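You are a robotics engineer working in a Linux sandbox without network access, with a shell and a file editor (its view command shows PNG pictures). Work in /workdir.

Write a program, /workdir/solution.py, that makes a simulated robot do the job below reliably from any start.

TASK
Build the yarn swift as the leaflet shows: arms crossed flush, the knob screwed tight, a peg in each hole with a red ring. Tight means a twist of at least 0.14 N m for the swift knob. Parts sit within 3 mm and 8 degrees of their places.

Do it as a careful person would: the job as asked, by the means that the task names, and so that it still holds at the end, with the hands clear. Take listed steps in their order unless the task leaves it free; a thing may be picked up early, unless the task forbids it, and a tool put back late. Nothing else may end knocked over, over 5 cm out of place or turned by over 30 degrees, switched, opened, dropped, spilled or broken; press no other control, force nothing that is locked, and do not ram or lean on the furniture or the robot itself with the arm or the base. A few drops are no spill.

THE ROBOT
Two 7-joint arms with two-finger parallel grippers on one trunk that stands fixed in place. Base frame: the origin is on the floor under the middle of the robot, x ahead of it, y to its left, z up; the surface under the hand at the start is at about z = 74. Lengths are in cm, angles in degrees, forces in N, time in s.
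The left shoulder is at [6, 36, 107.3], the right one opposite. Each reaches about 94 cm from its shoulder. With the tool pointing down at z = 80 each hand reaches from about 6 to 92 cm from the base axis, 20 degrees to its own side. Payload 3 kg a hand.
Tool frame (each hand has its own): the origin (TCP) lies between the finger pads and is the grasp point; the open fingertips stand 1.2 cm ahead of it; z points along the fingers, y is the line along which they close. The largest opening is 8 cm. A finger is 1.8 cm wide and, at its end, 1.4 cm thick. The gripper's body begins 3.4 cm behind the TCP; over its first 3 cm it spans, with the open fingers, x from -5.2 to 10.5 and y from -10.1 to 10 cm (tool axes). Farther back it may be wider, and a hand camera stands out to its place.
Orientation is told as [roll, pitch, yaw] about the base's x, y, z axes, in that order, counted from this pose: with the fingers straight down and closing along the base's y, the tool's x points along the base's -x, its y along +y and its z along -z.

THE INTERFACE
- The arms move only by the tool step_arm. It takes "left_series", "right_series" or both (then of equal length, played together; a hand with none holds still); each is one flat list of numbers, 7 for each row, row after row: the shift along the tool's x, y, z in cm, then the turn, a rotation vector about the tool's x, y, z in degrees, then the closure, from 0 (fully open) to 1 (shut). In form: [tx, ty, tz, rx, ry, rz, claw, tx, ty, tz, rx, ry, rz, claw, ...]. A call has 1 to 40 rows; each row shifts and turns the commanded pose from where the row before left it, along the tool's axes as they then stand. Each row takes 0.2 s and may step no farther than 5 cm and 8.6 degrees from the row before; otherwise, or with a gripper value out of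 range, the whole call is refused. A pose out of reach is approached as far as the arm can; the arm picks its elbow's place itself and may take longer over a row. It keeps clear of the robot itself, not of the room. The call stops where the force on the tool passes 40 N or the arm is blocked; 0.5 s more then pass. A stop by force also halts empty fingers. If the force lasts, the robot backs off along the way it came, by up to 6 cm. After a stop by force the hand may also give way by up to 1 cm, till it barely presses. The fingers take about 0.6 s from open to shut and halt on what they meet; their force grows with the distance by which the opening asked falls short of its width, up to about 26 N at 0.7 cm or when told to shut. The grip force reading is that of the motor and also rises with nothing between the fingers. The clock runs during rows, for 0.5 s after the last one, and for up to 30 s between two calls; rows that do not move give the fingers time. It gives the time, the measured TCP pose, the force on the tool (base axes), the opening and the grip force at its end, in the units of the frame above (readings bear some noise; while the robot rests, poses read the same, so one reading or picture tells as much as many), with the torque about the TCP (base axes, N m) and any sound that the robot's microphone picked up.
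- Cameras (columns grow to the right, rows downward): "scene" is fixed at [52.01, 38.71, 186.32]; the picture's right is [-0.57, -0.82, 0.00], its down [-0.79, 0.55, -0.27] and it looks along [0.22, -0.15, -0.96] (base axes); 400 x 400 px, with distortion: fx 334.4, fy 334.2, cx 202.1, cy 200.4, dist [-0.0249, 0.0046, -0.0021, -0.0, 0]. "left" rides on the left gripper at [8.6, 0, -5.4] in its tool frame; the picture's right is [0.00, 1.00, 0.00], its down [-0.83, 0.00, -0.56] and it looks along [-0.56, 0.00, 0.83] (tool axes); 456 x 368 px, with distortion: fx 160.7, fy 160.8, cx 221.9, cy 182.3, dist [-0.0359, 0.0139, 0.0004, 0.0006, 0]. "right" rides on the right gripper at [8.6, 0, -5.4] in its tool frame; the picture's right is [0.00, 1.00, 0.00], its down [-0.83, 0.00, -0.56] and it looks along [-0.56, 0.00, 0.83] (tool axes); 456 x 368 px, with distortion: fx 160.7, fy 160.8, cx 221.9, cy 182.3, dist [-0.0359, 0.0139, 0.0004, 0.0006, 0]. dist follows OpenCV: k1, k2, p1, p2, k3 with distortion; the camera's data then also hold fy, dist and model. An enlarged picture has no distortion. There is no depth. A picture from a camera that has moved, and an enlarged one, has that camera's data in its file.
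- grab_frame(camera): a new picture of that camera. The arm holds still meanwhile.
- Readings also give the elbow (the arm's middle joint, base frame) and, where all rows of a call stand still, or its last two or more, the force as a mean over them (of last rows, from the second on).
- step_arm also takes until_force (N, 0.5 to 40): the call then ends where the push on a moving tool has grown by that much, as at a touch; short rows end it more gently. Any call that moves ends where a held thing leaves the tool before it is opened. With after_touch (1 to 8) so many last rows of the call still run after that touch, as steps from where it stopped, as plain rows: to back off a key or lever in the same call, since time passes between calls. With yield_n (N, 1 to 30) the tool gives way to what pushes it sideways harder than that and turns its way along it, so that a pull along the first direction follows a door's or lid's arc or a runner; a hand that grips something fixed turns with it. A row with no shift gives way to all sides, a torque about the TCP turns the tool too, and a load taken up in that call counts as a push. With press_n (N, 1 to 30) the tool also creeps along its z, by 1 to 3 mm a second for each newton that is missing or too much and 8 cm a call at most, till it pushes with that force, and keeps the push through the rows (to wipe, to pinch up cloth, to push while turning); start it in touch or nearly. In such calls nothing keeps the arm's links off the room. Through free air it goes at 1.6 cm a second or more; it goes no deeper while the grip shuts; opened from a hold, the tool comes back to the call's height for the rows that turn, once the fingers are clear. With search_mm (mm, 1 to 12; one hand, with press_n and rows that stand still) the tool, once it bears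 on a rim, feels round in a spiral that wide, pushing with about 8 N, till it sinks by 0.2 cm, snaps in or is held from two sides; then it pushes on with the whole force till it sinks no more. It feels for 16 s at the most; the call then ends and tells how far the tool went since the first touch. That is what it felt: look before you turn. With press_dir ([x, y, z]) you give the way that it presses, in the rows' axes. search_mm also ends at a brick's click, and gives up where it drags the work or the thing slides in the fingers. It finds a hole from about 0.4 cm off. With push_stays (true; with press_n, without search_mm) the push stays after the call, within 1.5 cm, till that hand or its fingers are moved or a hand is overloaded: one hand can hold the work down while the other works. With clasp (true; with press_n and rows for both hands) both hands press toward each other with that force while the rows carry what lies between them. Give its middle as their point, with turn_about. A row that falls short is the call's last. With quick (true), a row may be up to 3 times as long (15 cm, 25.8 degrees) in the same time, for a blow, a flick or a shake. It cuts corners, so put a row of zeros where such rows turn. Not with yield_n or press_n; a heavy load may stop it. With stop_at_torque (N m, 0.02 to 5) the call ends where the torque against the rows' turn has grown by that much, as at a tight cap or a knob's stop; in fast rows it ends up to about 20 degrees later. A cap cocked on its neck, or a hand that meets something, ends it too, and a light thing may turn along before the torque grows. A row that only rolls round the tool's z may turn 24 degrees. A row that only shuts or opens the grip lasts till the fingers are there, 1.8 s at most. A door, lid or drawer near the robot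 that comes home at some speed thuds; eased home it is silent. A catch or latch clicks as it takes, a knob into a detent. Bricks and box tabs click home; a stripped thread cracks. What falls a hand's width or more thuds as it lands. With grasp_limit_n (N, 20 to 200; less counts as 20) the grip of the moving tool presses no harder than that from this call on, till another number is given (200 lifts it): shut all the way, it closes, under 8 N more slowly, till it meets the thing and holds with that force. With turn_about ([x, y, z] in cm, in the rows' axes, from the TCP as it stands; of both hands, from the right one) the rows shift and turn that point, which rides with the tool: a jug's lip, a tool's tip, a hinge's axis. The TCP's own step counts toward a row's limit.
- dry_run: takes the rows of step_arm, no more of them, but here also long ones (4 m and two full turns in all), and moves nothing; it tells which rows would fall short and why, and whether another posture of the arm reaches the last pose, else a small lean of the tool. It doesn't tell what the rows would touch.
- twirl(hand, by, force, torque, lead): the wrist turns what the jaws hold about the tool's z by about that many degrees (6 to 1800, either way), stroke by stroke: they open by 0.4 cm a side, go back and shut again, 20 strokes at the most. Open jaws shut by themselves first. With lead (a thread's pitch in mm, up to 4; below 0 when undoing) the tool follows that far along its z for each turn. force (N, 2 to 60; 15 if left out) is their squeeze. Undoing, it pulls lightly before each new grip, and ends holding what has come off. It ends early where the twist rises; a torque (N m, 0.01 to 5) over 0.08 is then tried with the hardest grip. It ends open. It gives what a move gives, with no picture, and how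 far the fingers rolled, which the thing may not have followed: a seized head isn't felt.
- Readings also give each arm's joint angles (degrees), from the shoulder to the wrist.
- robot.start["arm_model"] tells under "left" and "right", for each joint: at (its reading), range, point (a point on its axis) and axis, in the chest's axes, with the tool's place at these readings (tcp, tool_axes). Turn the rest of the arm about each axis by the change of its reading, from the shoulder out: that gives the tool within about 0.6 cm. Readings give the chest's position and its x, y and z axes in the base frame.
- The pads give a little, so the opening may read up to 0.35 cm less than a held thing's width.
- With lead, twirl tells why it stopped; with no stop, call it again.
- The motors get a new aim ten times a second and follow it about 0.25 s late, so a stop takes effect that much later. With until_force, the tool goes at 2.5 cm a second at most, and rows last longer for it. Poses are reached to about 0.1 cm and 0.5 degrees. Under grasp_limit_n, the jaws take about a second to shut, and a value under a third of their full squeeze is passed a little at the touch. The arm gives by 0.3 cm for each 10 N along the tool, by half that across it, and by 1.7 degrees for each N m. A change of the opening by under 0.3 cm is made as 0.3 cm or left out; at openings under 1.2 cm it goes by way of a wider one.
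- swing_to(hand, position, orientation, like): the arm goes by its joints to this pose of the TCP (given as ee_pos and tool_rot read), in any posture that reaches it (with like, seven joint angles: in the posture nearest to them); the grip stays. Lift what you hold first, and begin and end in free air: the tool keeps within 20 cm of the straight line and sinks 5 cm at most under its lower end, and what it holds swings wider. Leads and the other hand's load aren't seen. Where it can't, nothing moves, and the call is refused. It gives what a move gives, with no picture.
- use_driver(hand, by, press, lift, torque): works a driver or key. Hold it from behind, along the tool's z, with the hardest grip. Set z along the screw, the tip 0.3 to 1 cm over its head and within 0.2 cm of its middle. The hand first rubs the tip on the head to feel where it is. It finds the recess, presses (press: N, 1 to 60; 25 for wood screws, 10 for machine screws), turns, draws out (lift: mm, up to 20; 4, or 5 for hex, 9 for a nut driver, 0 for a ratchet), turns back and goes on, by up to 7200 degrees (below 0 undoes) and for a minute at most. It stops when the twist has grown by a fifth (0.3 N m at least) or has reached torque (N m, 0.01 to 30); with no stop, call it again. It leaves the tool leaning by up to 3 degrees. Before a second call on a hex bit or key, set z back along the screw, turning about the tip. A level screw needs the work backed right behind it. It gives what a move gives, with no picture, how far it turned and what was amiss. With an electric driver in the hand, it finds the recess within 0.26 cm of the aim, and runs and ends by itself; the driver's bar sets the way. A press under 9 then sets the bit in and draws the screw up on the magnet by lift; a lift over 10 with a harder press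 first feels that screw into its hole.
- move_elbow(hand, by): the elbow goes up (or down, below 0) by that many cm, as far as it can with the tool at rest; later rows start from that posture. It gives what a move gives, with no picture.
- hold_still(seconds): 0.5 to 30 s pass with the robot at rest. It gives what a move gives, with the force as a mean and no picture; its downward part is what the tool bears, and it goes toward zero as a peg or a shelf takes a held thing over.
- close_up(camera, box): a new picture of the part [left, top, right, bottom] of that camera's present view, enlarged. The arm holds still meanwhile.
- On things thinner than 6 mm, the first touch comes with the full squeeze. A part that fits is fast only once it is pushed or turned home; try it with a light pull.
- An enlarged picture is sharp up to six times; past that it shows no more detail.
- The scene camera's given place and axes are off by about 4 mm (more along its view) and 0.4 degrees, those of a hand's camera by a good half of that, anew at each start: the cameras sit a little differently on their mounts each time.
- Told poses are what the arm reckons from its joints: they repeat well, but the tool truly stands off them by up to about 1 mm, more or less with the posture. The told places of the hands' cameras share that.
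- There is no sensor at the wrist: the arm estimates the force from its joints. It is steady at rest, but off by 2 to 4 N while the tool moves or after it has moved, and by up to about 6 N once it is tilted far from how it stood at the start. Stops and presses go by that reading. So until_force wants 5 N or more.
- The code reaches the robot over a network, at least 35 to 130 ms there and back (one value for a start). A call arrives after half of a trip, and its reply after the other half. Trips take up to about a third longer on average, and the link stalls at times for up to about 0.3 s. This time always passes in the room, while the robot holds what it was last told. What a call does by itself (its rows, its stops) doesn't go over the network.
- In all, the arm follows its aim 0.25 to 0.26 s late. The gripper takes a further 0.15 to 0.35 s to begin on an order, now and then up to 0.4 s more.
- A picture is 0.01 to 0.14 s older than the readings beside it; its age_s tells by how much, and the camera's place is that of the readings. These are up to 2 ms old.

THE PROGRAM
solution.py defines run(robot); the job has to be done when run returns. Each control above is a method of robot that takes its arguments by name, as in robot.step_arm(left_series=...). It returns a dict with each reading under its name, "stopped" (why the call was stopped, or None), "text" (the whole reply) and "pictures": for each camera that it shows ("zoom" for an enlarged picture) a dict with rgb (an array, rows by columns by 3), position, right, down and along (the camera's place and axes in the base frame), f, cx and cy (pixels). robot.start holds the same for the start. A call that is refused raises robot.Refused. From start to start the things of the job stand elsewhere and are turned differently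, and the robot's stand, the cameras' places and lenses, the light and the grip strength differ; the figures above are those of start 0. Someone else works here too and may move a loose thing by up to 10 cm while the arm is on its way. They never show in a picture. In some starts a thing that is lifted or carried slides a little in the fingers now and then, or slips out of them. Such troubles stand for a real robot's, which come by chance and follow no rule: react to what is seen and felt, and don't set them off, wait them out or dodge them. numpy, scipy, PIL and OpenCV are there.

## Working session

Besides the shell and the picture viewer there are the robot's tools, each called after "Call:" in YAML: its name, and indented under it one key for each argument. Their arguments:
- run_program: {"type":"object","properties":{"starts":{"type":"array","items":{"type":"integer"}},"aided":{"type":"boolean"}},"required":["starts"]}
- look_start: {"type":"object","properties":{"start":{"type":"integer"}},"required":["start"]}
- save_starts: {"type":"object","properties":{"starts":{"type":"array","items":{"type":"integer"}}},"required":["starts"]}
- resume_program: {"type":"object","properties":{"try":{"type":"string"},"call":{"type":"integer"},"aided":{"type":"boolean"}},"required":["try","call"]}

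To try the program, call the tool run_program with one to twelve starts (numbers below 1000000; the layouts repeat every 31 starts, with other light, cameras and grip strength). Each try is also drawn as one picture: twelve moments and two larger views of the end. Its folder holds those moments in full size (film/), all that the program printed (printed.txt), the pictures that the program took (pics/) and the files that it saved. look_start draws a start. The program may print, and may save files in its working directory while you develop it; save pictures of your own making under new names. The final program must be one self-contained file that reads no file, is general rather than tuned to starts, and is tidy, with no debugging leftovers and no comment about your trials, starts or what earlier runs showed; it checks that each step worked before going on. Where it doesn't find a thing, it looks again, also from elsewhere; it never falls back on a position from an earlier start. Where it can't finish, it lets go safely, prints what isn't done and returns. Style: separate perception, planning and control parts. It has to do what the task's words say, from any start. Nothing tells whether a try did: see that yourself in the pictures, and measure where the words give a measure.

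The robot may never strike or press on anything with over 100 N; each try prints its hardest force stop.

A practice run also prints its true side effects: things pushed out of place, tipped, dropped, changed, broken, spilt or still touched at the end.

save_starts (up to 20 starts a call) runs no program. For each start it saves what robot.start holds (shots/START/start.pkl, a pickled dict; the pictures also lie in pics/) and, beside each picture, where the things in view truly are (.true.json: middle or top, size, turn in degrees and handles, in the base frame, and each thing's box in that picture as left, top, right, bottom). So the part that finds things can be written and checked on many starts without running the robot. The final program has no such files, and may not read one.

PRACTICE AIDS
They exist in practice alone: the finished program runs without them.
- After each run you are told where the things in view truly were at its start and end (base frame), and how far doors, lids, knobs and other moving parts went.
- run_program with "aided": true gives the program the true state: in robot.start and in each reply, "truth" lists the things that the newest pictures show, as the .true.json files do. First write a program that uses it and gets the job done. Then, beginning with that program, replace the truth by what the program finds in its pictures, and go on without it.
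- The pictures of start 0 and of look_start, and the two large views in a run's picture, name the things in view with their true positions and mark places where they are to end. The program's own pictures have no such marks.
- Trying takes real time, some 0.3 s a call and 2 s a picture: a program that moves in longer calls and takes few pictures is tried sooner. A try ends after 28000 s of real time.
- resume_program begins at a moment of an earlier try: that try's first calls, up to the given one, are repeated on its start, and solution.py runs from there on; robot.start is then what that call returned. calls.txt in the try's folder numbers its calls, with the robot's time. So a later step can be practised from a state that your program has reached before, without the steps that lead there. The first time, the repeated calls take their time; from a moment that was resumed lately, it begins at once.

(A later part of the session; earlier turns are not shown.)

Call:
run_program:
  starts: [93,94,95,96,97,98,99,100,101,102,103,104]
  aided: true

```text
start 93: the program ran to its end; ended at 10 s after 8 calls; force stops 0; side effects: none; picture: runs/012_start93/film.png
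truly, at the start (base frame, cm): swift foot middle [84.1, 28.0, 78.2], turned 170.0 degrees; bearing ring middle [69.9, -0.6, 74.5], turned -138.0 degrees; lower swift arm middle [77.0, 47.2, 75.0], turned -1.0 degrees; upper swift arm middle [83.6, 64.1, 75.0], turned 175.0 degrees; skein peg middle [81.0, -6.0, 79.9], turned -90.0 degrees; skein peg middle [81.0, -11.0, 79.9], turned -90.0 degrees; skein peg middle [81.0, -16.0, 79.9], turned -90.0 degrees; skein peg middle [81.0, -21.0, 79.9], turned -90.0 degrees; swift knob middle [78.1, 9.3, 75.3], turned -29.0 degrees
truly, at the end (base frame, cm): swift foot middle [84.1, 28.0, 78.2], turned 170.0 degrees; bearing ring middle [69.9, -0.6, 74.5], turned -138.0 degrees; lower swift arm middle [77.0, 47.2, 75.0], turned -1.0 degrees; upper swift arm middle [83.6, 64.1, 75.0], turned 175.0 degrees; skein peg middle [81.0, -6.0, 79.9], turned -90.0 degrees; skein peg middle [81.0, -11.0, 79.9], turned -90.0 degrees; skein peg middle [81.0, -16.0, 79.9], turned -90.0 degrees; skein peg middle [81.0, -21.0, 79.9], turned -90.0 degrees; swift knob middle [78.1, 9.3, 75.3], turned -29.0 degrees

start 94: the program ran to its end; ended at 8 s after 8 calls; force stops 0; side effects: none; picture: runs/012_start94/film.png
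truly, at the start (base frame, cm): swift foot middle [73.7, 0.2, 78.2], turned -157.0 degrees; bearing ring middle [84.0, -16.6, 74.5], turned -115.0 degrees; lower swift arm middle [83.1, 28.7, 75.0], turned -23.0 degrees; upper swift arm middle [79.5, 45.5, 75.0], turned 15.0 degrees; skein peg middle [76.0, -21.0, 79.9], turned -90.0 degrees; skein peg middle [76.0, -26.0, 79.9], turned -90.0 degrees; skein peg middle [76.0, -31.0, 79.9], turned -90.0 degrees; skein peg middle [76.0, -36.0, 79.9], turned -90.0 degrees; swift knob middle [64.1, -22.3, 75.3], turned 120.0 degrees
truly, at the end (base frame, cm): swift foot middle [73.7, 0.2, 78.2], turned -157.0 degrees; bearing ring middle [84.0, -16.6, 74.5], turned -115.0 degrees; lower swift arm middle [83.1, 28.7, 75.0], turned -23.0 degrees; upper swift arm middle [79.5, 45.5, 75.0], turned 15.0 degrees; skein peg middle [76.0, -21.0, 79.9], turned -90.0 degrees; skein peg middle [76.0, -26.0, 79.9], turned -90.0 degrees; skein peg middle [76.0, -31.0, 79.9], turned -90.0 degrees; skein peg middle [76.0, -36.0, 79.9], turned -90.0 degrees; swift knob middle [64.1, -22.3, 75.3], turned 120.0 degrees

start 95: the program ran to its end; ended at 9 s after 8 calls; force stops 0; side effects: none; picture: runs/012_start95/film.png
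truly, at the start (base frame, cm): swift foot middle [70.0, 9.6, 78.2], turned -157.0 degrees; bearing ring middle [64.1, -31.2, 74.5], turned -59.0 degrees; lower swift arm middle [79.6, 29.5, 75.0], turned -5.0 degrees; upper swift arm middle [81.5, 38.2, 75.0], turned -8.0 degrees; skein peg middle [76.0, -21.0, 79.9], turned -90.0 degrees; skein peg middle [76.0, -26.0, 79.9], turned -90.0 degrees; skein peg middle [76.0, -31.0, 79.9], turned -90.0 degrees; skein peg middle [76.0, -36.0, 79.9], turned -90.0 degrees; swift knob middle [63.9, -18.6, 75.3], turned 171.0 degrees
truly, at the end (base frame, cm): swift foot middle [70.0, 9.6, 78.2], turned -157.0 degrees; bearing ring middle [64.1, -31.2, 74.5], turned -59.0 degrees; lower swift arm middle [79.6, 29.5, 75.0], turned -5.0 degrees; upper swift arm middle [81.5, 38.2, 75.0], turned -8.0 degrees; skein peg middle [76.0, -21.0, 79.9], turned -90.0 degrees; skein peg middle [76.0, -26.0, 79.9], turned -90.0 degrees; skein peg middle [76.0, -31.0, 79.9], turned -90.0 degrees; skein peg middle [76.0, -36.0, 79.9], turned -90.0 degrees; swift knob middle [63.9, -18.6, 75.3], turned 171.0 degrees

start 96: the program ran to its end; ended at 7 s after 8 calls; force stops 0; side effects: none; picture: runs/012_start96/film.png
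truly, at the start (base frame, cm): swift foot middle [76.6, 20.9, 78.2], turned 26.0 degrees; bearing ring middle [72.4, -4.3, 74.5], turned -37.0 degrees; lower swift arm middle [77.1, 38.7, 75.0], turned -4.0 degrees; upper swift arm middle [81.3, 59.3, 75.0], turned -141.0 degrees; skein peg middle [81.0, -11.0, 79.9], turned -90.0 degrees; skein peg middle [81.0, -16.0, 79.9], turned -90.0 degrees; skein peg middle [81.0, -21.0, 79.9], turned -90.0 degrees; skein peg middle [81.0, -26.0, 79.9], turned -90.0 degrees; swift knob middle [71.0, -15.8, 75.3], turned 123.0 degrees
truly, at the end (base frame, cm): swift foot middle [76.6, 20.9, 78.2], turned 26.0 degrees; bearing ring middle [72.4, -4.3, 74.5], turned -37.0 degrees; lower swift arm middle [77.1, 38.7, 75.0], turned -4.0 degrees; upper swift arm middle [81.3, 59.3, 75.0], turned -141.0 degrees; skein peg middle [81.0, -11.0, 79.9], turned -90.0 degrees; skein peg middle [81.0, -16.0, 79.9], turned -90.0 degrees; skein peg middle [81.0, -21.0, 79.9], turned -90.0 degrees; skein peg middle [81.0, -26.0, 79.9], turned -90.0 degrees; swift knob middle [71.0, -15.8, 75.3], turned 123.0 degrees

start 97: the program ran to its end; ended at 8 s after 8 calls; force stops 0; side effects: none; picture: runs/012_start97/film.png
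truly, at the start (base frame, cm): swift foot middle [74.1, 10.9, 78.2], turned -155.0 degrees; bearing ring middle [83.6, -5.4, 74.5], turned -36.0 degrees; lower swift arm middle [75.3, 34.3, 75.0], turned 176.0 degrees; upper swift arm middle [83.9, 48.4, 75.0], turned 165.0 degrees; skein peg middle [76.0, -6.0, 79.9], turned -90.0 degrees; skein peg middle [76.0, -11.0, 79.9], turned -90.0 degrees; skein peg middle [76.0, -16.0, 79.9], turned -90.0 degrees; skein peg middle [76.0, -21.0, 79.9], turned -90.0 degrees; swift knob middle [64.4, -24.8, 75.3], turned -157.0 degrees
truly, at the end (base frame, cm): swift foot middle [74.1, 10.9, 78.2], turned -155.0 degrees; bearing ring middle [83.6, -5.4, 74.5], turned -36.0 degrees; lower swift arm middle [75.3, 34.3, 75.0], turned 176.0 degrees; upper swift arm middle [83.9, 48.4, 75.0], turned 165.0 degrees; skein peg middle [76.0, -6.0, 79.9], turned -90.0 degrees; skein peg middle [76.0, -11.0, 79.9], turned -90.0 degrees; skein peg middle [76.0, -16.0, 79.9], turned -90.0 degrees; skein peg middle [76.0, -21.0, 79.9], turned -90.0 degrees; swift knob middle [64.4, -24.8, 75.3], turned -157.0 degrees

start 98: the program ran to its end; ended at 7 s after 8 calls; force stops 0; side effects: none; picture: runs/012_start98/film.png
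truly, at the start (base frame, cm): swift foot middle [79.1, -1.8, 78.2], turned -76.0 degrees; bearing ring middle [67.6, -15.8, 74.5], turned -136.0 degrees; lower swift arm middle [74.2, 27.5, 75.0], turned 3.0 degrees; upper swift arm middle [86.9, 40.6, 75.0], turned -176.0 degrees; skein peg middle [76.0, -21.0, 79.9], turned -90.0 degrees; skein peg middle [76.0, -26.0, 79.9], turned -90.0 degrees; skein peg middle [76.0, -31.0, 79.9], turned -90.0 degrees; skein peg middle [76.0, -36.0, 79.9], turned -90.0 degrees; swift knob middle [60.8, -17.6, 75.3], turned 114.0 degrees
truly, at the end (base frame, cm): swift foot middle [79.1, -1.8, 78.2], turned -76.0 degrees; bearing ring middle [67.6, -15.8, 74.5], turned -136.0 degrees; lower swift arm middle [74.2, 27.5, 75.0], turned 3.0 degrees; upper swift arm middle [86.9, 40.6, 75.0], turned -176.0 degrees; skein peg middle [76.0, -21.0, 79.9], turned -90.0 degrees; skein peg middle [76.0, -26.0, 79.9], turned -90.0 degrees; skein peg middle [76.0, -31.0, 79.9], turned -90.0 degrees; skein peg middle [76.0, -36.0, 79.9], turned -90.0 degrees; swift knob middle [60.8, -17.6, 75.3], turned 114.0 degrees

start 99: the program ran to its end; ended at 9 s after 8 calls; force stops 0; side effects: none; picture: runs/012_start99/film.png
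truly, at the start (base frame, cm): swift foot middle [77.6, 23.3, 78.2], turned -29.0 degrees; bearing ring middle [76.3, -3.1, 74.5], turned -21.0 degrees; lower swift arm middle [82.0, 40.0, 75.0], turned 4.0 degrees; upper swift arm middle [88.9, 55.9, 75.0], turned -151.0 degrees; skein peg middle [81.0, -11.0, 79.9], turned -90.0 degrees; skein peg middle [81.0, -16.0, 79.9], turned -90.0 degrees; skein peg middle [81.0, -21.0, 79.9], turned -90.0 degrees; skein peg middle [81.0, -26.0, 79.9], turned -90.0 degrees; swift knob middle [73.9, -9.4, 75.3], turned -75.0 degrees
truly, at the end (base frame, cm): swift foot middle [77.6, 23.3, 78.2], turned -29.0 degrees; bearing ring middle [76.3, -3.1, 74.5], turned -21.0 degrees; lower swift arm middle [82.0, 40.0, 75.0], turned 4.0 degrees; upper swift arm middle [88.9, 55.9, 75.0], turned -151.0 degrees; skein peg middle [81.0, -11.0, 79.9], turned -90.0 degrees; skein peg middle [81.0, -16.0, 79.9], turned -90.0 degrees; skein peg middle [81.0, -21.0, 79.9], turned -90.0 degrees; skein peg middle [81.0, -26.0, 79.9], turned -90.0 degrees; swift knob middle [73.9, -9.4, 75.3], turned -75.0 degrees

start 100: the program ran to its end; ended at 9 s after 8 calls; force stops 0; side effects: none; picture: runs/012_start100/film.png
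truly, at the start (base frame, cm): swift foot middle [69.3, 10.5, 78.2], turned -97.0 degrees; bearing ring middle [71.3, -4.3, 74.5], turned 28.0 degrees; lower swift arm middle [72.8, 27.5, 75.0], turned 167.0 degrees; upper swift arm middle [81.5, 45.6, 75.0], turned -31.0 degrees; skein peg middle [76.0, -21.0, 79.9], turned -90.0 degrees; skein peg middle [76.0, -26.0, 79.9], turned -90.0 degrees; skein peg middle [76.0, -31.0, 79.9], turned -90.0 degrees; skein peg middle [76.0, -36.0, 79.9], turned -90.0 degrees; swift knob middle [73.2, -11.6, 75.3], turned 34.0 degrees
truly, at the end (base frame, cm): swift foot middle [69.3, 10.5, 78.2], turned -97.0 degrees; bearing ring middle [71.3, -4.3, 74.5], turned 28.0 degrees; lower swift arm middle [72.8, 27.5, 75.0], turned 167.0 degrees; upper swift arm middle [81.5, 45.6, 75.0], turned -31.0 degrees; skein peg middle [76.0, -21.0, 79.9], turned -90.0 degrees; skein peg middle [76.0, -26.0, 79.9], turned -90.0 degrees; skein peg middle [76.0, -31.0, 79.9], turned -90.0 degrees; skein peg middle [76.0, -36.0, 79.9], turned -90.0 degrees; swift knob middle [73.2, -11.6, 75.3], turned 34.0 degrees

start 101: the program ran to its end; ended at 10 s after 8 calls; force stops 0; side effects: none; picture: runs/012_start101/film.png
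truly, at the start (base frame, cm): swift foot middle [74.5, 7.6, 78.2], turned 21.0 degrees; bearing ring middle [69.7, -14.6, 74.5], turned 18.0 degrees; lower swift arm middle [83.5, 30.9, 75.0], turned 5.0 degrees; upper swift arm middle [70.4, 47.3, 75.0], turned 9.0 degrees; skein peg middle [76.0, -21.0, 79.9], turned -90.0 degrees; skein peg middle [76.0, -26.0, 79.9], turned -90.0 degrees; skein peg middle [76.0, -31.0, 79.9], turned -90.0 degrees; skein peg middle [76.0, -36.0, 79.9], turned -90.0 degrees; swift knob middle [88.7, -20.1, 75.3], turned 119.0 degrees
truly, at the end (base frame, cm): swift foot middle [74.5, 7.6, 78.2], turned 21.0 degrees; bearing ring middle [69.7, -14.6, 74.5], turned 18.0 degrees; lower swift arm middle [83.5, 30.9, 75.0], turned 5.0 degrees; upper swift arm middle [70.4, 47.3, 75.0], turned 9.0 degrees; skein peg middle [76.0, -21.0, 79.9], turned -90.0 degrees; skein peg middle [76.0, -26.0, 79.9], turned -90.0 degrees; skein peg middle [76.0, -31.0, 79.9], turned -90.0 degrees; skein peg middle [76.0, -36.0, 79.9], turned -90.0 degrees; swift knob middle [88.7, -20.1, 75.3], turned 119.0 degrees

start 102: the program ran to its end; ended at 10 s after 8 calls; force stops 0; side effects: none; picture: runs/012_start102/film.png
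truly, at the start (base frame, cm): swift foot middle [65.3, 14.2, 78.2], turned -162.0 degrees; bearing ring middle [82.5, 10.5, 74.5], turned 133.0 degrees; lower swift arm middle [72.0, 31.3, 75.0], turned -11.0 degrees; upper swift arm middle [76.7, 54.0, 75.0], turned 23.0 degrees; skein peg middle [76.0, -11.0, 79.9], turned -90.0 degrees; skein peg middle [76.0, -16.0, 79.9], turned -90.0 degrees; skein peg middle [76.0, -21.0, 79.9], turned -90.0 degrees; skein peg middle [76.0, -26.0, 79.9], turned -90.0 degrees; swift knob middle [65.6, -5.4, 75.3], turned -122.0 degrees
truly, at the end (base frame, cm): swift foot middle [65.3, 14.2, 78.2], turned -162.0 degrees; bearing ring middle [82.5, 10.5, 74.5], turned 133.0 degrees; lower swift arm middle [72.0, 31.3, 75.0], turned -11.0 degrees; upper swift arm middle [76.7, 54.0, 75.0], turned 23.0 degrees; skein peg middle [76.0, -11.0, 79.9], turned -90.0 degrees; skein peg middle [76.0, -16.0, 79.9], turned -90.0 degrees; skein peg middle [76.0, -21.0, 79.9], turned -90.0 degrees; skein peg middle [76.0, -26.0, 79.9], turned -90.0 degrees; swift knob middle [65.6, -5.4, 75.3], turned -122.0 degrees

start 103: the program ran to its end; ended at 8 s after 8 calls; force stops 0; side effects: none; picture: runs/012_start103/film.png
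truly, at the start (base frame, cm): swift foot middle [78.8, 10.0, 78.2], turned 140.0 degrees; bearing ring middle [87.4, -5.3, 74.5], turned 16.0 degrees; lower swift arm middle [85.9, 28.0, 75.0], turned 6.0 degrees; upper swift arm middle [77.9, 41.6, 75.0], turned -11.0 degrees; skein peg middle [76.0, -21.0, 79.9], turned -90.0 degrees; skein peg middle [76.0, -26.0, 79.9], turned -90.0 degrees; skein peg middle [76.0, -31.0, 79.9], turned -90.0 degrees; skein peg middle [76.0, -36.0, 79.9], turned -90.0 degrees; swift knob middle [85.9, -39.1, 75.3], turned 147.0 degrees
truly, at the end (base frame, cm): swift foot middle [78.8, 10.0, 78.2], turned 140.0 degrees; bearing ring middle [87.4, -5.3, 74.5], turned 16.0 degrees; lower swift arm middle [85.9, 28.0, 75.0], turned 6.0 degrees; upper swift arm middle [77.9, 41.6, 75.0], turned -11.0 degrees; skein peg middle [76.0, -21.0, 79.9], turned -90.0 degrees; skein peg middle [76.0, -26.0, 79.9], turned -90.0 degrees; skein peg middle [76.0, -31.0, 79.9], turned -90.0 degrees; skein peg middle [76.0, -36.0, 79.9], turned -90.0 degrees; swift knob middle [85.9, -39.1, 75.3], turned 147.0 degrees

start 104: the program ran to its end; ended at 9 s after 8 calls; force stops 0; side effects: none; picture: runs/012_start104/film.png
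truly, at the start (base frame, cm): swift foot middle [66.7, 18.1, 78.2], turned -156.0 degrees; bearing ring middle [67.5, -6.5, 74.5], turned 33.0 degrees; lower swift arm middle [86.3, 22.2, 75.0], turned 100.0 degrees; upper swift arm middle [83.9, 60.8, 75.0], turned -158.0 degrees; skein peg middle [76.0, -11.0, 79.9], turned -90.0 degrees; skein peg middle [76.0, -16.0, 79.9], turned -90.0 degrees; skein peg middle [76.0, -21.0, 79.9], turned -90.0 degrees; skein peg middle [76.0, -26.0, 79.9], turned -90.0 degrees; swift knob middle [70.1, -30.1, 75.3], turned -6.0 degrees
truly, at the end (base frame, cm): swift foot middle [66.7, 18.1, 78.2], turned -156.0 degrees; bearing ring middle [67.5, -6.5, 74.5], turned 33.0 degrees; lower swift arm middle [86.3, 22.2, 75.0], turned 100.0 degrees; upper swift arm middle [83.9, 60.8, 75.0], turned -158.0 degrees; skein peg middle [76.0, -11.0, 79.9], turned -90.0 degrees; skein peg middle [76.0, -16.0, 79.9], turned -90.0 degrees; skein peg middle [76.0, -21.0, 79.9], turned -90.0 degrees; skein peg middle [76.0, -26.0, 79.9], turned -90.0 degrees; swift knob middle [70.1, -30.1, 75.3], turned -6.0 degrees
```

```bash
cd /workdir; ls; cat xlib.py; cat e9.py; ls runs; ls runs/012_start93
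```

```text
e1.py
e2.py
e3.py
e4.py
e5.py
e6.py
e7.py
e8.py
e9.py
mont.py
pics
runs
shots
solution.py
start0
t_dump.py
t_edge.py
t_mont.py
t_mount.py
t_reach.py
xlib.py
import numpy as np, cv2, pickle, time
from scipy.spatial.transform import Rotation as Ro
np.set_printoptions(precision=2,suppress=True,linewidth=150)
R0=np.diag([-1.,1,-1])
def ori(yaw=0,tilt=0,roll=0):
    return Ro.from_euler('xyz',[roll,-tilt,yaw],degrees=True).as_matrix()@R0
class X:
    def __init__(s,robot):
        s.r=robot; s.last=robot.start; s.claw={'left':0,'right':0}; s.n=0; s.truth=robot.start.get('truth'); s.log=[]
    def pose(s,h):
        return np.array(s.last[h+'_ee_pos'],float), Ro.from_euler('xyz',s.last[h+'_tool_rot'],degrees=True).as_matrix()@R0
    def rows(s,h,p,R,step=4.5,turn=8,claw=None):
        p0,Ra=s.pose(h); p=np.array(p,float)
        if R is None: R=Ra
        rv=Ro.from_matrix(Ra.T@R).as_rotvec()
        n=int(max(1,np.ceil(np.linalg.norm(p-p0)/step),np.ceil(np.degrees(np.linalg.norm(rv))/turn)))
        out=[];Rc=Ra
        for i in range(n):
            out+=list(Rc.T@(p-p0)/n)+list(np.degrees(rv)/n)+[s.claw[h] if claw is None else claw]
            Rc=Rc@Ro.from_rotvec(rv/n).as_matrix()
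        return [float(v) for v in out]
    def step(s,h,rows,**k):
        r=s.r.step_arm(**{h+'_series':rows},**k); s.last=r
        if r.get('truth'): s.truth=r['truth']
        return r
    def move(s,h,p,R=None,step=4.5,turn=8,**k):
        t=time.time()
        r=s.step(h,s.rows(h,p,R,step,turn),**k)
        q,Rq=s.pose(h)
        print(h,'move',np.array(p),'->',q,r[h+'_tool_rot'],'F',r[h+'_contact_force'],'w',r[h+'_width'],r['stopped'],'t',r['time_s'],list(r['pictures']) if 'pictures' in r else None,'%.1f'%(time.time()-t))
        return r
    def grip(s,h,w,**k):
        s.claw[h]=1-w/8
        r=s.step(h,[0,0,0,0,0,0,s.claw[h]],**k); print(h,'grip',w,r[h+'_width'],r[h+'_gripper_force'],r[h+'_contact_force'],r['stopped']); return r
    def keep(s,name,p):
        cv2.imwrite(name+'.png',p['rgb'][:,:,::-1]); pickle.dump(dict(p,state={k:v for k,v in s.last.items() if k not in('pictures','arm_model')}),open(name+'.pkl','wb'))
    def frame(s,cam,name):
        t=time.time();r=s.r.grab_frame(camera=cam); p=r['pictures'][cam]; s.keep(name,p); 
        if r.get('truth'): s.truth=r['truth']
        return p
    def proj(s,p,P):
        d=np.array(P,float)-p['position']; z=d@p['along']; x=d@p['right']/z;y=d@p['down']/z
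        k=p.get('dist',[0]*5); r2=x*x+y*y; g=1+k[0]*r2+k[1]*r2*r2
        return p['cx']+p['f']*x*g,p['cy']+p['f']*y*g,z
    def zoom(s,cam,pic,P,rad,name):
        u,v,z=s.proj(pic,P); r=max(pic['f']*rad/z,pic['rgb'].shape[1]/12)
        H,W=pic['rgb'].shape[:2]
        u=np.clip(u,r,W-r);v=np.clip(v,r*H/W,H-r*H/W)
        q=s.r.close_up(camera=cam,box=[float(u-r),float(v-r*H/W),float(u+r),float(v+r*H/W)]); s.keep(name,q['pictures']['zoom']); return q['pictures']['zoom']
    def thing(s,n,T=None): return [t for t in (T or s.r.start['truth']) if n in t['name']]
def both(x,pl,pr,R):
    a=x.rows('left',pl,R); b=x.rows('right',pr,R)
    n=max(len(a),len(b))
    a+=[0,0,0,0,0,0,0]*((n-len(a))//7); b+=[0,0,0,0,0,0,0]*((n-len(b))//7)
    x.last=x.r.step_arm(left_series=a,right_series=b)
def run(robot):
    x=X(robot); R=ori(0,8); T={}
    def note():
        for t in x.truth: T[(t['name'],tuple(t['centre']))]=t
    note()
    both(x,[62,54,103],[62,-2,103],R)
    x.frame('left','s0'); note(); x.frame('right','s2'); note()
    both(x,[62,26,103],[62,-28,103],R)
    x.frame('left','s1'); note(); x.frame('right','s3'); note()
    both(x,[45,48,105],[45,-48,105],ori(0))
    x.frame('scene','s4'); note()
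    pickle.dump(list(T.values()),open('truth.pkl','wb'))
003_start3
004_start3
005_start3
006_start3
007_start3
008_start3
009_start3
010_start3
011_start3
012_start100
012_start101
012_start102
012_start103
012_start104
012_start93
012_start94
012_start95
012_start96
012_start97
012_start98
012_start99
calls.txt
film
film.png
pics
printed.txt
s0.pkl
s0.png
s1.pkl
s1.png
s2.pkl
s2.png
s3.pkl
s3.png
s4.pkl
s4.png
solution.py
truth.pkl
```

View /workdir/start0/pics/000_scene.png

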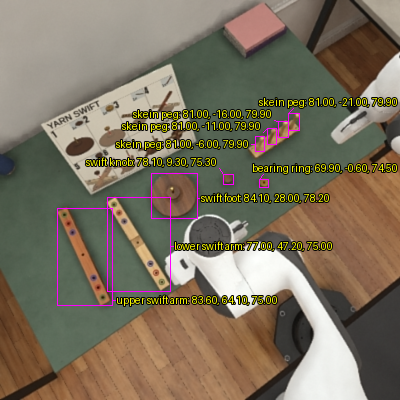

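Call:
run_program:
  starts: [105,106,107,108,109,110,111,112,113,114]
  aided: true

```text
start 105: the program ran to its end; ended at 8 s after 8 calls; force stops 0; side effects: none; picture: runs/013_start105/film.png
truly, at the start (base frame, cm): swift foot middle [75.5, -2.6, 78.2], turned 108.0 degrees; bearing ring middle [73.0, -24.3, 74.5], turned 24.0 degrees; lower swift arm middle [84.8, 18.1, 75.0], turned -157.0 degrees; upper swift arm middle [84.2, 46.9, 75.0], turned -37.0 degrees; skein peg middle [81.0, -21.0, 79.9], turned -90.0 degrees; skein peg middle [81.0, -26.0, 79.9], turned -90.0 degrees; skein peg middle [81.0, -31.0, 79.9], turned -90.0 degrees; skein peg middle [81.0, -36.0, 79.9], turned -90.0 degrees; swift knob middle [63.5, -26.6, 75.3], turned 133.0 degrees
truly, at the end (base frame, cm): swift foot middle [75.5, -2.6, 78.2], turned 108.0 degrees; bearing ring middle [73.0, -24.3, 74.5], turned 24.0 degrees; lower swift arm middle [84.8, 18.1, 75.0], turned -157.0 degrees; upper swift arm middle [84.2, 46.9, 75.0], turned -37.0 degrees; skein peg middle [81.0, -21.0, 79.9], turned -90.0 degrees; skein peg middle [81.0, -26.0, 79.9], turned -90.0 degrees; skein peg middle [81.0, -31.0, 79.9], turned -90.0 degrees; skein peg middle [81.0, -36.0, 79.9], turned -90.0 degrees; swift knob middle [63.5, -26.6, 75.3], turned 133.0 degrees

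start 106: the program ran to its end; ended at 10 s after 8 calls; force stops 0; side effects: none; picture: runs/013_start106/film.png
truly, at the start (base frame, cm): swift foot middle [83.9, 1.1, 78.2], turned 84.0 degrees; bearing ring middle [85.1, -34.3, 74.5], turned -138.0 degrees; lower swift arm middle [81.3, 25.8, 75.0], turned -45.0 degrees; upper swift arm middle [77.2, 53.7, 75.0], turned -18.0 degrees; skein peg middle [76.0, -11.0, 79.9], turned -90.0 degrees; skein peg middle [76.0, -16.0, 79.9], turned -90.0 degrees; skein peg middle [76.0, -21.0, 79.9], turned -90.0 degrees; skein peg middle [76.0, -26.0, 79.9], turned -90.0 degrees; swift knob middle [63.7, -7.3, 75.3], turned -17.0 degrees
truly, at the end (base frame, cm): swift foot middle [83.9, 1.1, 78.2], turned 84.0 degrees; bearing ring middle [85.1, -34.3, 74.5], turned -138.0 degrees; lower swift arm middle [81.3, 25.8, 75.0], turned -45.0 degrees; upper swift arm middle [77.2, 53.7, 75.0], turned -18.0 degrees; skein peg middle [76.0, -11.0, 79.9], turned -90.0 degrees; skein peg middle [76.0, -16.0, 79.9], turned -90.0 degrees; skein peg middle [76.0, -21.0, 79.9], turned -90.0 degrees; skein peg middle [76.0, -26.0, 79.9], turned -90.0 degrees; swift knob middle [63.7, -7.3, 75.3], turned -17.0 degrees

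start 107: the program ran to its end; ended at 7 s after 8 calls; force stops 0; side effects: none; picture: runs/013_start107/film.png
truly, at the start (base frame, cm): swift foot middle [72.1, 6.2, 78.2], turned 171.0 degrees; bearing ring middle [84.2, -6.2, 74.5], turned 94.0 degrees; lower swift arm middle [79.3, 21.8, 75.0], turned 170.0 degrees; upper swift arm middle [92.8, 36.9, 75.0], turned -171.0 degrees; skein peg middle [81.0, -16.0, 79.9], turned -90.0 degrees; skein peg middle [81.0, -21.0, 79.9], turned -90.0 degrees; skein peg middle [81.0, -26.0, 79.9], turned -90.0 degrees; skein peg middle [81.0, -31.0, 79.9], turned -90.0 degrees; swift knob middle [72.1, -34.3, 75.3], turned 98.0 degrees
truly, at the end (base frame, cm): swift foot middle [72.1, 6.2, 78.2], turned 171.0 degrees; bearing ring middle [84.2, -6.2, 74.5], turned 94.0 degrees; lower swift arm middle [79.3, 21.8, 75.0], turned 170.0 degrees; upper swift arm middle [92.8, 36.9, 75.0], turned -171.0 degrees; skein peg middle [81.0, -16.0, 79.9], turned -90.0 degrees; skein peg middle [81.0, -21.0, 79.9], turned -90.0 degrees; skein peg middle [81.0, -26.0, 79.9], turned -90.0 degrees; skein peg middle [81.0, -31.0, 79.9], turned -90.0 degrees; swift knob middle [72.1, -34.3, 75.3], turned 98.0 degrees

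start 108: the program ran to its end; ended at 6 s after 8 calls; force stops 0; side effects: none; picture: runs/013_start108/film.png
truly, at the start (base frame, cm): swift foot middle [82.2, 23.9, 78.2], turned 42.0 degrees; bearing ring middle [61.6, 8.5, 74.5], turned -84.0 degrees; lower swift arm middle [74.9, 45.8, 75.0], turned 22.0 degrees; upper swift arm middle [84.9, 65.2, 75.0], turned 2.0 degrees; skein peg middle [76.0, -1.0, 79.9], turned -90.0 degrees; skein peg middle [76.0, -6.0, 79.9], turned -90.0 degrees; skein peg middle [76.0, -11.0, 79.9], turned -90.0 degrees; skein peg middle [76.0, -16.0, 79.9], turned -90.0 degrees; swift knob middle [82.4, -1.6, 75.3], turned -44.0 degrees
truly, at the end (base frame, cm): swift foot middle [82.2, 23.9, 78.2], turned 42.0 degrees; bearing ring middle [61.6, 8.5, 74.5], turned -84.0 degrees; lower swift arm middle [74.9, 45.8, 75.0], turned 22.0 degrees; upper swift arm middle [84.9, 65.2, 75.0], turned 2.0 degrees; skein peg middle [76.0, -1.0, 79.9], turned -90.0 degrees; skein peg middle [76.0, -6.0, 79.9], turned -90.0 degrees; skein peg middle [76.0, -11.0, 79.9], turned -90.0 degrees; skein peg middle [76.0, -16.0, 79.9], turned -90.0 degrees; swift knob middle [82.4, -1.6, 75.3], turned -44.0 degrees

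start 109: the program ran to its end; ended at 6 s after 8 calls; force stops 0; side effects: none; picture: runs/013_start109/film.png
truly, at the start (base frame, cm): swift foot middle [66.3, 16.8, 78.2], turned 117.0 degrees; bearing ring middle [65.6, 1.0, 74.5], turned -74.0 degrees; lower swift arm middle [79.2, 32.9, 75.0], turned -3.0 degrees; upper swift arm middle [77.1, 48.6, 75.0], turned 33.0 degrees; skein peg middle [76.0, -16.0, 79.9], turned -90.0 degrees; skein peg middle [76.0, -21.0, 79.9], turned -90.0 degrees; skein peg middle [76.0, -26.0, 79.9], turned -90.0 degrees; skein peg middle [76.0, -31.0, 79.9], turned -90.0 degrees; swift knob middle [85.2, -0.9, 75.3], turned -79.0 degrees
truly, at the end (base frame, cm): swift foot middle [66.3, 16.8, 78.2], turned 117.0 degrees; bearing ring middle [65.6, 1.0, 74.5], turned -74.0 degrees; lower swift arm middle [79.2, 32.9, 75.0], turned -3.0 degrees; upper swift arm middle [77.1, 48.6, 75.0], turned 33.0 degrees; skein peg middle [76.0, -16.0, 79.9], turned -90.0 degrees; skein peg middle [76.0, -21.0, 79.9], turned -90.0 degrees; skein peg middle [76.0, -26.0, 79.9], turned -90.0 degrees; skein peg middle [76.0, -31.0, 79.9], turned -90.0 degrees; swift knob middle [85.2, -0.9, 75.3], turned -79.0 degrees

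start 110: the program ran to its end; ended at 8 s after 8 calls; force stops 0; side effects: none; picture: runs/013_start110/film.png
truly, at the start (base frame, cm): swift foot middle [74.5, 3.4, 78.2], turned -175.0 degrees; bearing ring middle [62.9, 16.7, 74.5], turned 116.0 degrees; lower swift arm middle [73.5, 30.7, 75.0], turned -9.0 degrees; upper swift arm middle [78.2, 46.5, 75.0], turned -170.0 degrees; skein peg middle [76.0, -16.0, 79.9], turned -90.0 degrees; skein peg middle [76.0, -21.0, 79.9], turned -90.0 degrees; skein peg middle [76.0, -26.0, 79.9], turned -90.0 degrees; skein peg middle [76.0, -31.0, 79.9], turned -90.0 degrees; swift knob middle [67.3, -14.0, 75.3], turned -19.0 degrees
truly, at the end (base frame, cm): swift foot middle [74.5, 3.4, 78.2], turned -175.0 degrees; bearing ring middle [62.9, 16.7, 74.5], turned 116.0 degrees; lower swift arm middle [73.5, 30.7, 75.0], turned -9.0 degrees; upper swift arm middle [78.2, 46.5, 75.0], turned -170.0 degrees; skein peg middle [76.0, -16.0, 79.9], turned -90.0 degrees; skein peg middle [76.0, -21.0, 79.9], turned -90.0 degrees; skein peg middle [76.0, -26.0, 79.9], turned -90.0 degrees; skein peg middle [76.0, -31.0, 79.9], turned -90.0 degrees; swift knob middle [67.3, -14.0, 75.3], turned -19.0 degrees

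start 111: the program ran to its end; ended at 8 s after 8 calls; force stops 0; side effects: none; picture: runs/013_start111/film.png
truly, at the start (base frame, cm): swift foot middle [75.8, 34.2, 78.2], turned -97.0 degrees; bearing ring middle [80.0, 11.0, 74.5], turned -115.0 degrees; lower swift arm middle [73.5, 49.1, 75.0], turned -3.0 degrees; upper swift arm middle [85.5, 62.2, 75.0], turned -178.0 degrees; skein peg middle [76.0, -1.0, 79.9], turned -90.0 degrees; skein peg middle [76.0, -6.0, 79.9], turned -90.0 degrees; skein peg middle [76.0, -11.0, 79.9], turned -90.0 degrees; skein peg middle [76.0, -16.0, 79.9], turned -90.0 degrees; swift knob middle [71.9, 6.4, 75.3], turned 168.0 degrees
truly, at the end (base frame, cm): swift foot middle [75.8, 34.2, 78.2], turned -97.0 degrees; bearing ring middle [80.0, 11.0, 74.5], turned -115.0 degrees; lower swift arm middle [73.5, 49.1, 75.0], turned -3.0 degrees; upper swift arm middle [85.5, 62.2, 75.0], turned -178.0 degrees; skein peg middle [76.0, -1.0, 79.9], turned -90.0 degrees; skein peg middle [76.0, -6.0, 79.9], turned -90.0 degrees; skein peg middle [76.0, -11.0, 79.9], turned -90.0 degrees; skein peg middle [76.0, -16.0, 79.9], turned -90.0 degrees; swift knob middle [71.9, 6.4, 75.3], turned 168.0 degrees

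start 112: the program ran to its end; ended at 8 s after 8 calls; force stops 0; side effects: none; picture: runs/013_start112/film.png
truly, at the start (base frame, cm): swift foot middle [64.4, 16.3, 78.2], turned -3.0 degrees; bearing ring middle [58.6, 1.1, 74.5], turned 157.0 degrees; lower swift arm middle [75.2, 34.1, 75.0], turned -17.0 degrees; upper swift arm middle [73.0, 52.7, 75.0], turned -9.0 degrees; skein peg middle [76.0, -11.0, 79.9], turned -90.0 degrees; skein peg middle [76.0, -16.0, 79.9], turned -90.0 degrees; skein peg middle [76.0, -21.0, 79.9], turned -90.0 degrees; skein peg middle [76.0, -26.0, 79.9], turned -90.0 degrees; swift knob middle [68.2, -13.7, 75.3], turned -22.0 degrees
truly, at the end (base frame, cm): swift foot middle [64.4, 16.3, 78.2], turned -3.0 degrees; bearing ring middle [58.6, 1.1, 74.5], turned 157.0 degrees; lower swift arm middle [75.2, 34.1, 75.0], turned -17.0 degrees; upper swift arm middle [73.0, 52.7, 75.0], turned -9.0 degrees; skein peg middle [76.0, -11.0, 79.9], turned -90.0 degrees; skein peg middle [76.0, -16.0, 79.9], turned -90.0 degrees; skein peg middle [76.0, -21.0, 79.9], turned -90.0 degrees; skein peg middle [76.0, -26.0, 79.9], turned -90.0 degrees; swift knob middle [68.2, -13.7, 75.3], turned -22.0 degrees

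start 113: the program ran to its end; ended at 11 s after 8 calls; force stops 0; side effects: none; picture: runs/013_start113/film.png
truly, at the start (base frame, cm): swift foot middle [78.5, 8.1, 78.2], turned -2.0 degrees; bearing ring middle [66.7, -34.0, 74.5], turned -55.0 degrees; lower swift arm middle [73.7, 26.8, 75.0], turned 7.0 degrees; upper swift arm middle [77.0, 48.4, 75.0], turned -14.0 degrees; skein peg middle [76.0, -21.0, 79.9], turned -90.0 degrees; skein peg middle [76.0, -26.0, 79.9], turned -90.0 degrees; skein peg middle [76.0, -31.0, 79.9], turned -90.0 degrees; skein peg middle [76.0, -36.0, 79.9], turned -90.0 degrees; swift knob middle [64.5, -1.8, 75.3], turned 121.0 degrees
truly, at the end (base frame, cm): swift foot middle [78.5, 8.1, 78.2], turned -2.0 degrees; bearing ring middle [66.7, -34.0, 74.5], turned -55.0 degrees; lower swift arm middle [73.7, 26.8, 75.0], turned 7.0 degrees; upper swift arm middle [77.0, 48.4, 75.0], turned -14.0 degrees; skein peg middle [76.0, -21.0, 79.9], turned -90.0 degrees; skein peg middle [76.0, -26.0, 79.9], turned -90.0 degrees; skein peg middle [76.0, -31.0, 79.9], turned -90.0 degrees; skein peg middle [76.0, -36.0, 79.9], turned -90.0 degrees; swift knob middle [64.5, -1.8, 75.3], turned 121.0 degrees

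start 114: the program ran to its end; ended at 10 s after 8 calls; force stops 0; side effects: none; picture: runs/013_start114/film.png
truly, at the start (base frame, cm): swift foot middle [73.6, 18.6, 78.2], turned 38.0 degrees; bearing ring middle [82.7, -3.5, 74.5], turned 115.0 degrees; lower swift arm middle [78.9, 37.1, 75.0], turned 1.0 degrees; upper swift arm middle [83.4, 50.2, 75.0], turned 12.0 degrees; skein peg middle [76.0, -11.0, 79.9], turned -90.0 degrees; skein peg middle [76.0, -16.0, 79.9], turned -90.0 degrees; skein peg middle [76.0, -21.0, 79.9], turned -90.0 degrees; skein peg middle [76.0, -26.0, 79.9], turned -90.0 degrees; swift knob middle [69.1, -32.8, 75.3], turned 125.0 degrees
truly, at the end (base frame, cm): swift foot middle [73.6, 18.6, 78.2], turned 38.0 degrees; bearing ring middle [82.7, -3.5, 74.5], turned 115.0 degrees; lower swift arm middle [78.9, 37.1, 75.0], turned 1.0 degrees; upper swift arm middle [83.4, 50.2, 75.0], turned 12.0 degrees; skein peg middle [76.0, -11.0, 79.9], turned -90.0 degrees; skein peg middle [76.0, -16.0, 79.9], turned -90.0 degrees; skein peg middle [76.0, -21.0, 79.9], turned -90.0 degrees; skein peg middle [76.0, -26.0, 79.9], turned -90.0 degrees; swift knob middle [69.1, -32.8, 75.3], turned 125.0 degrees
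```

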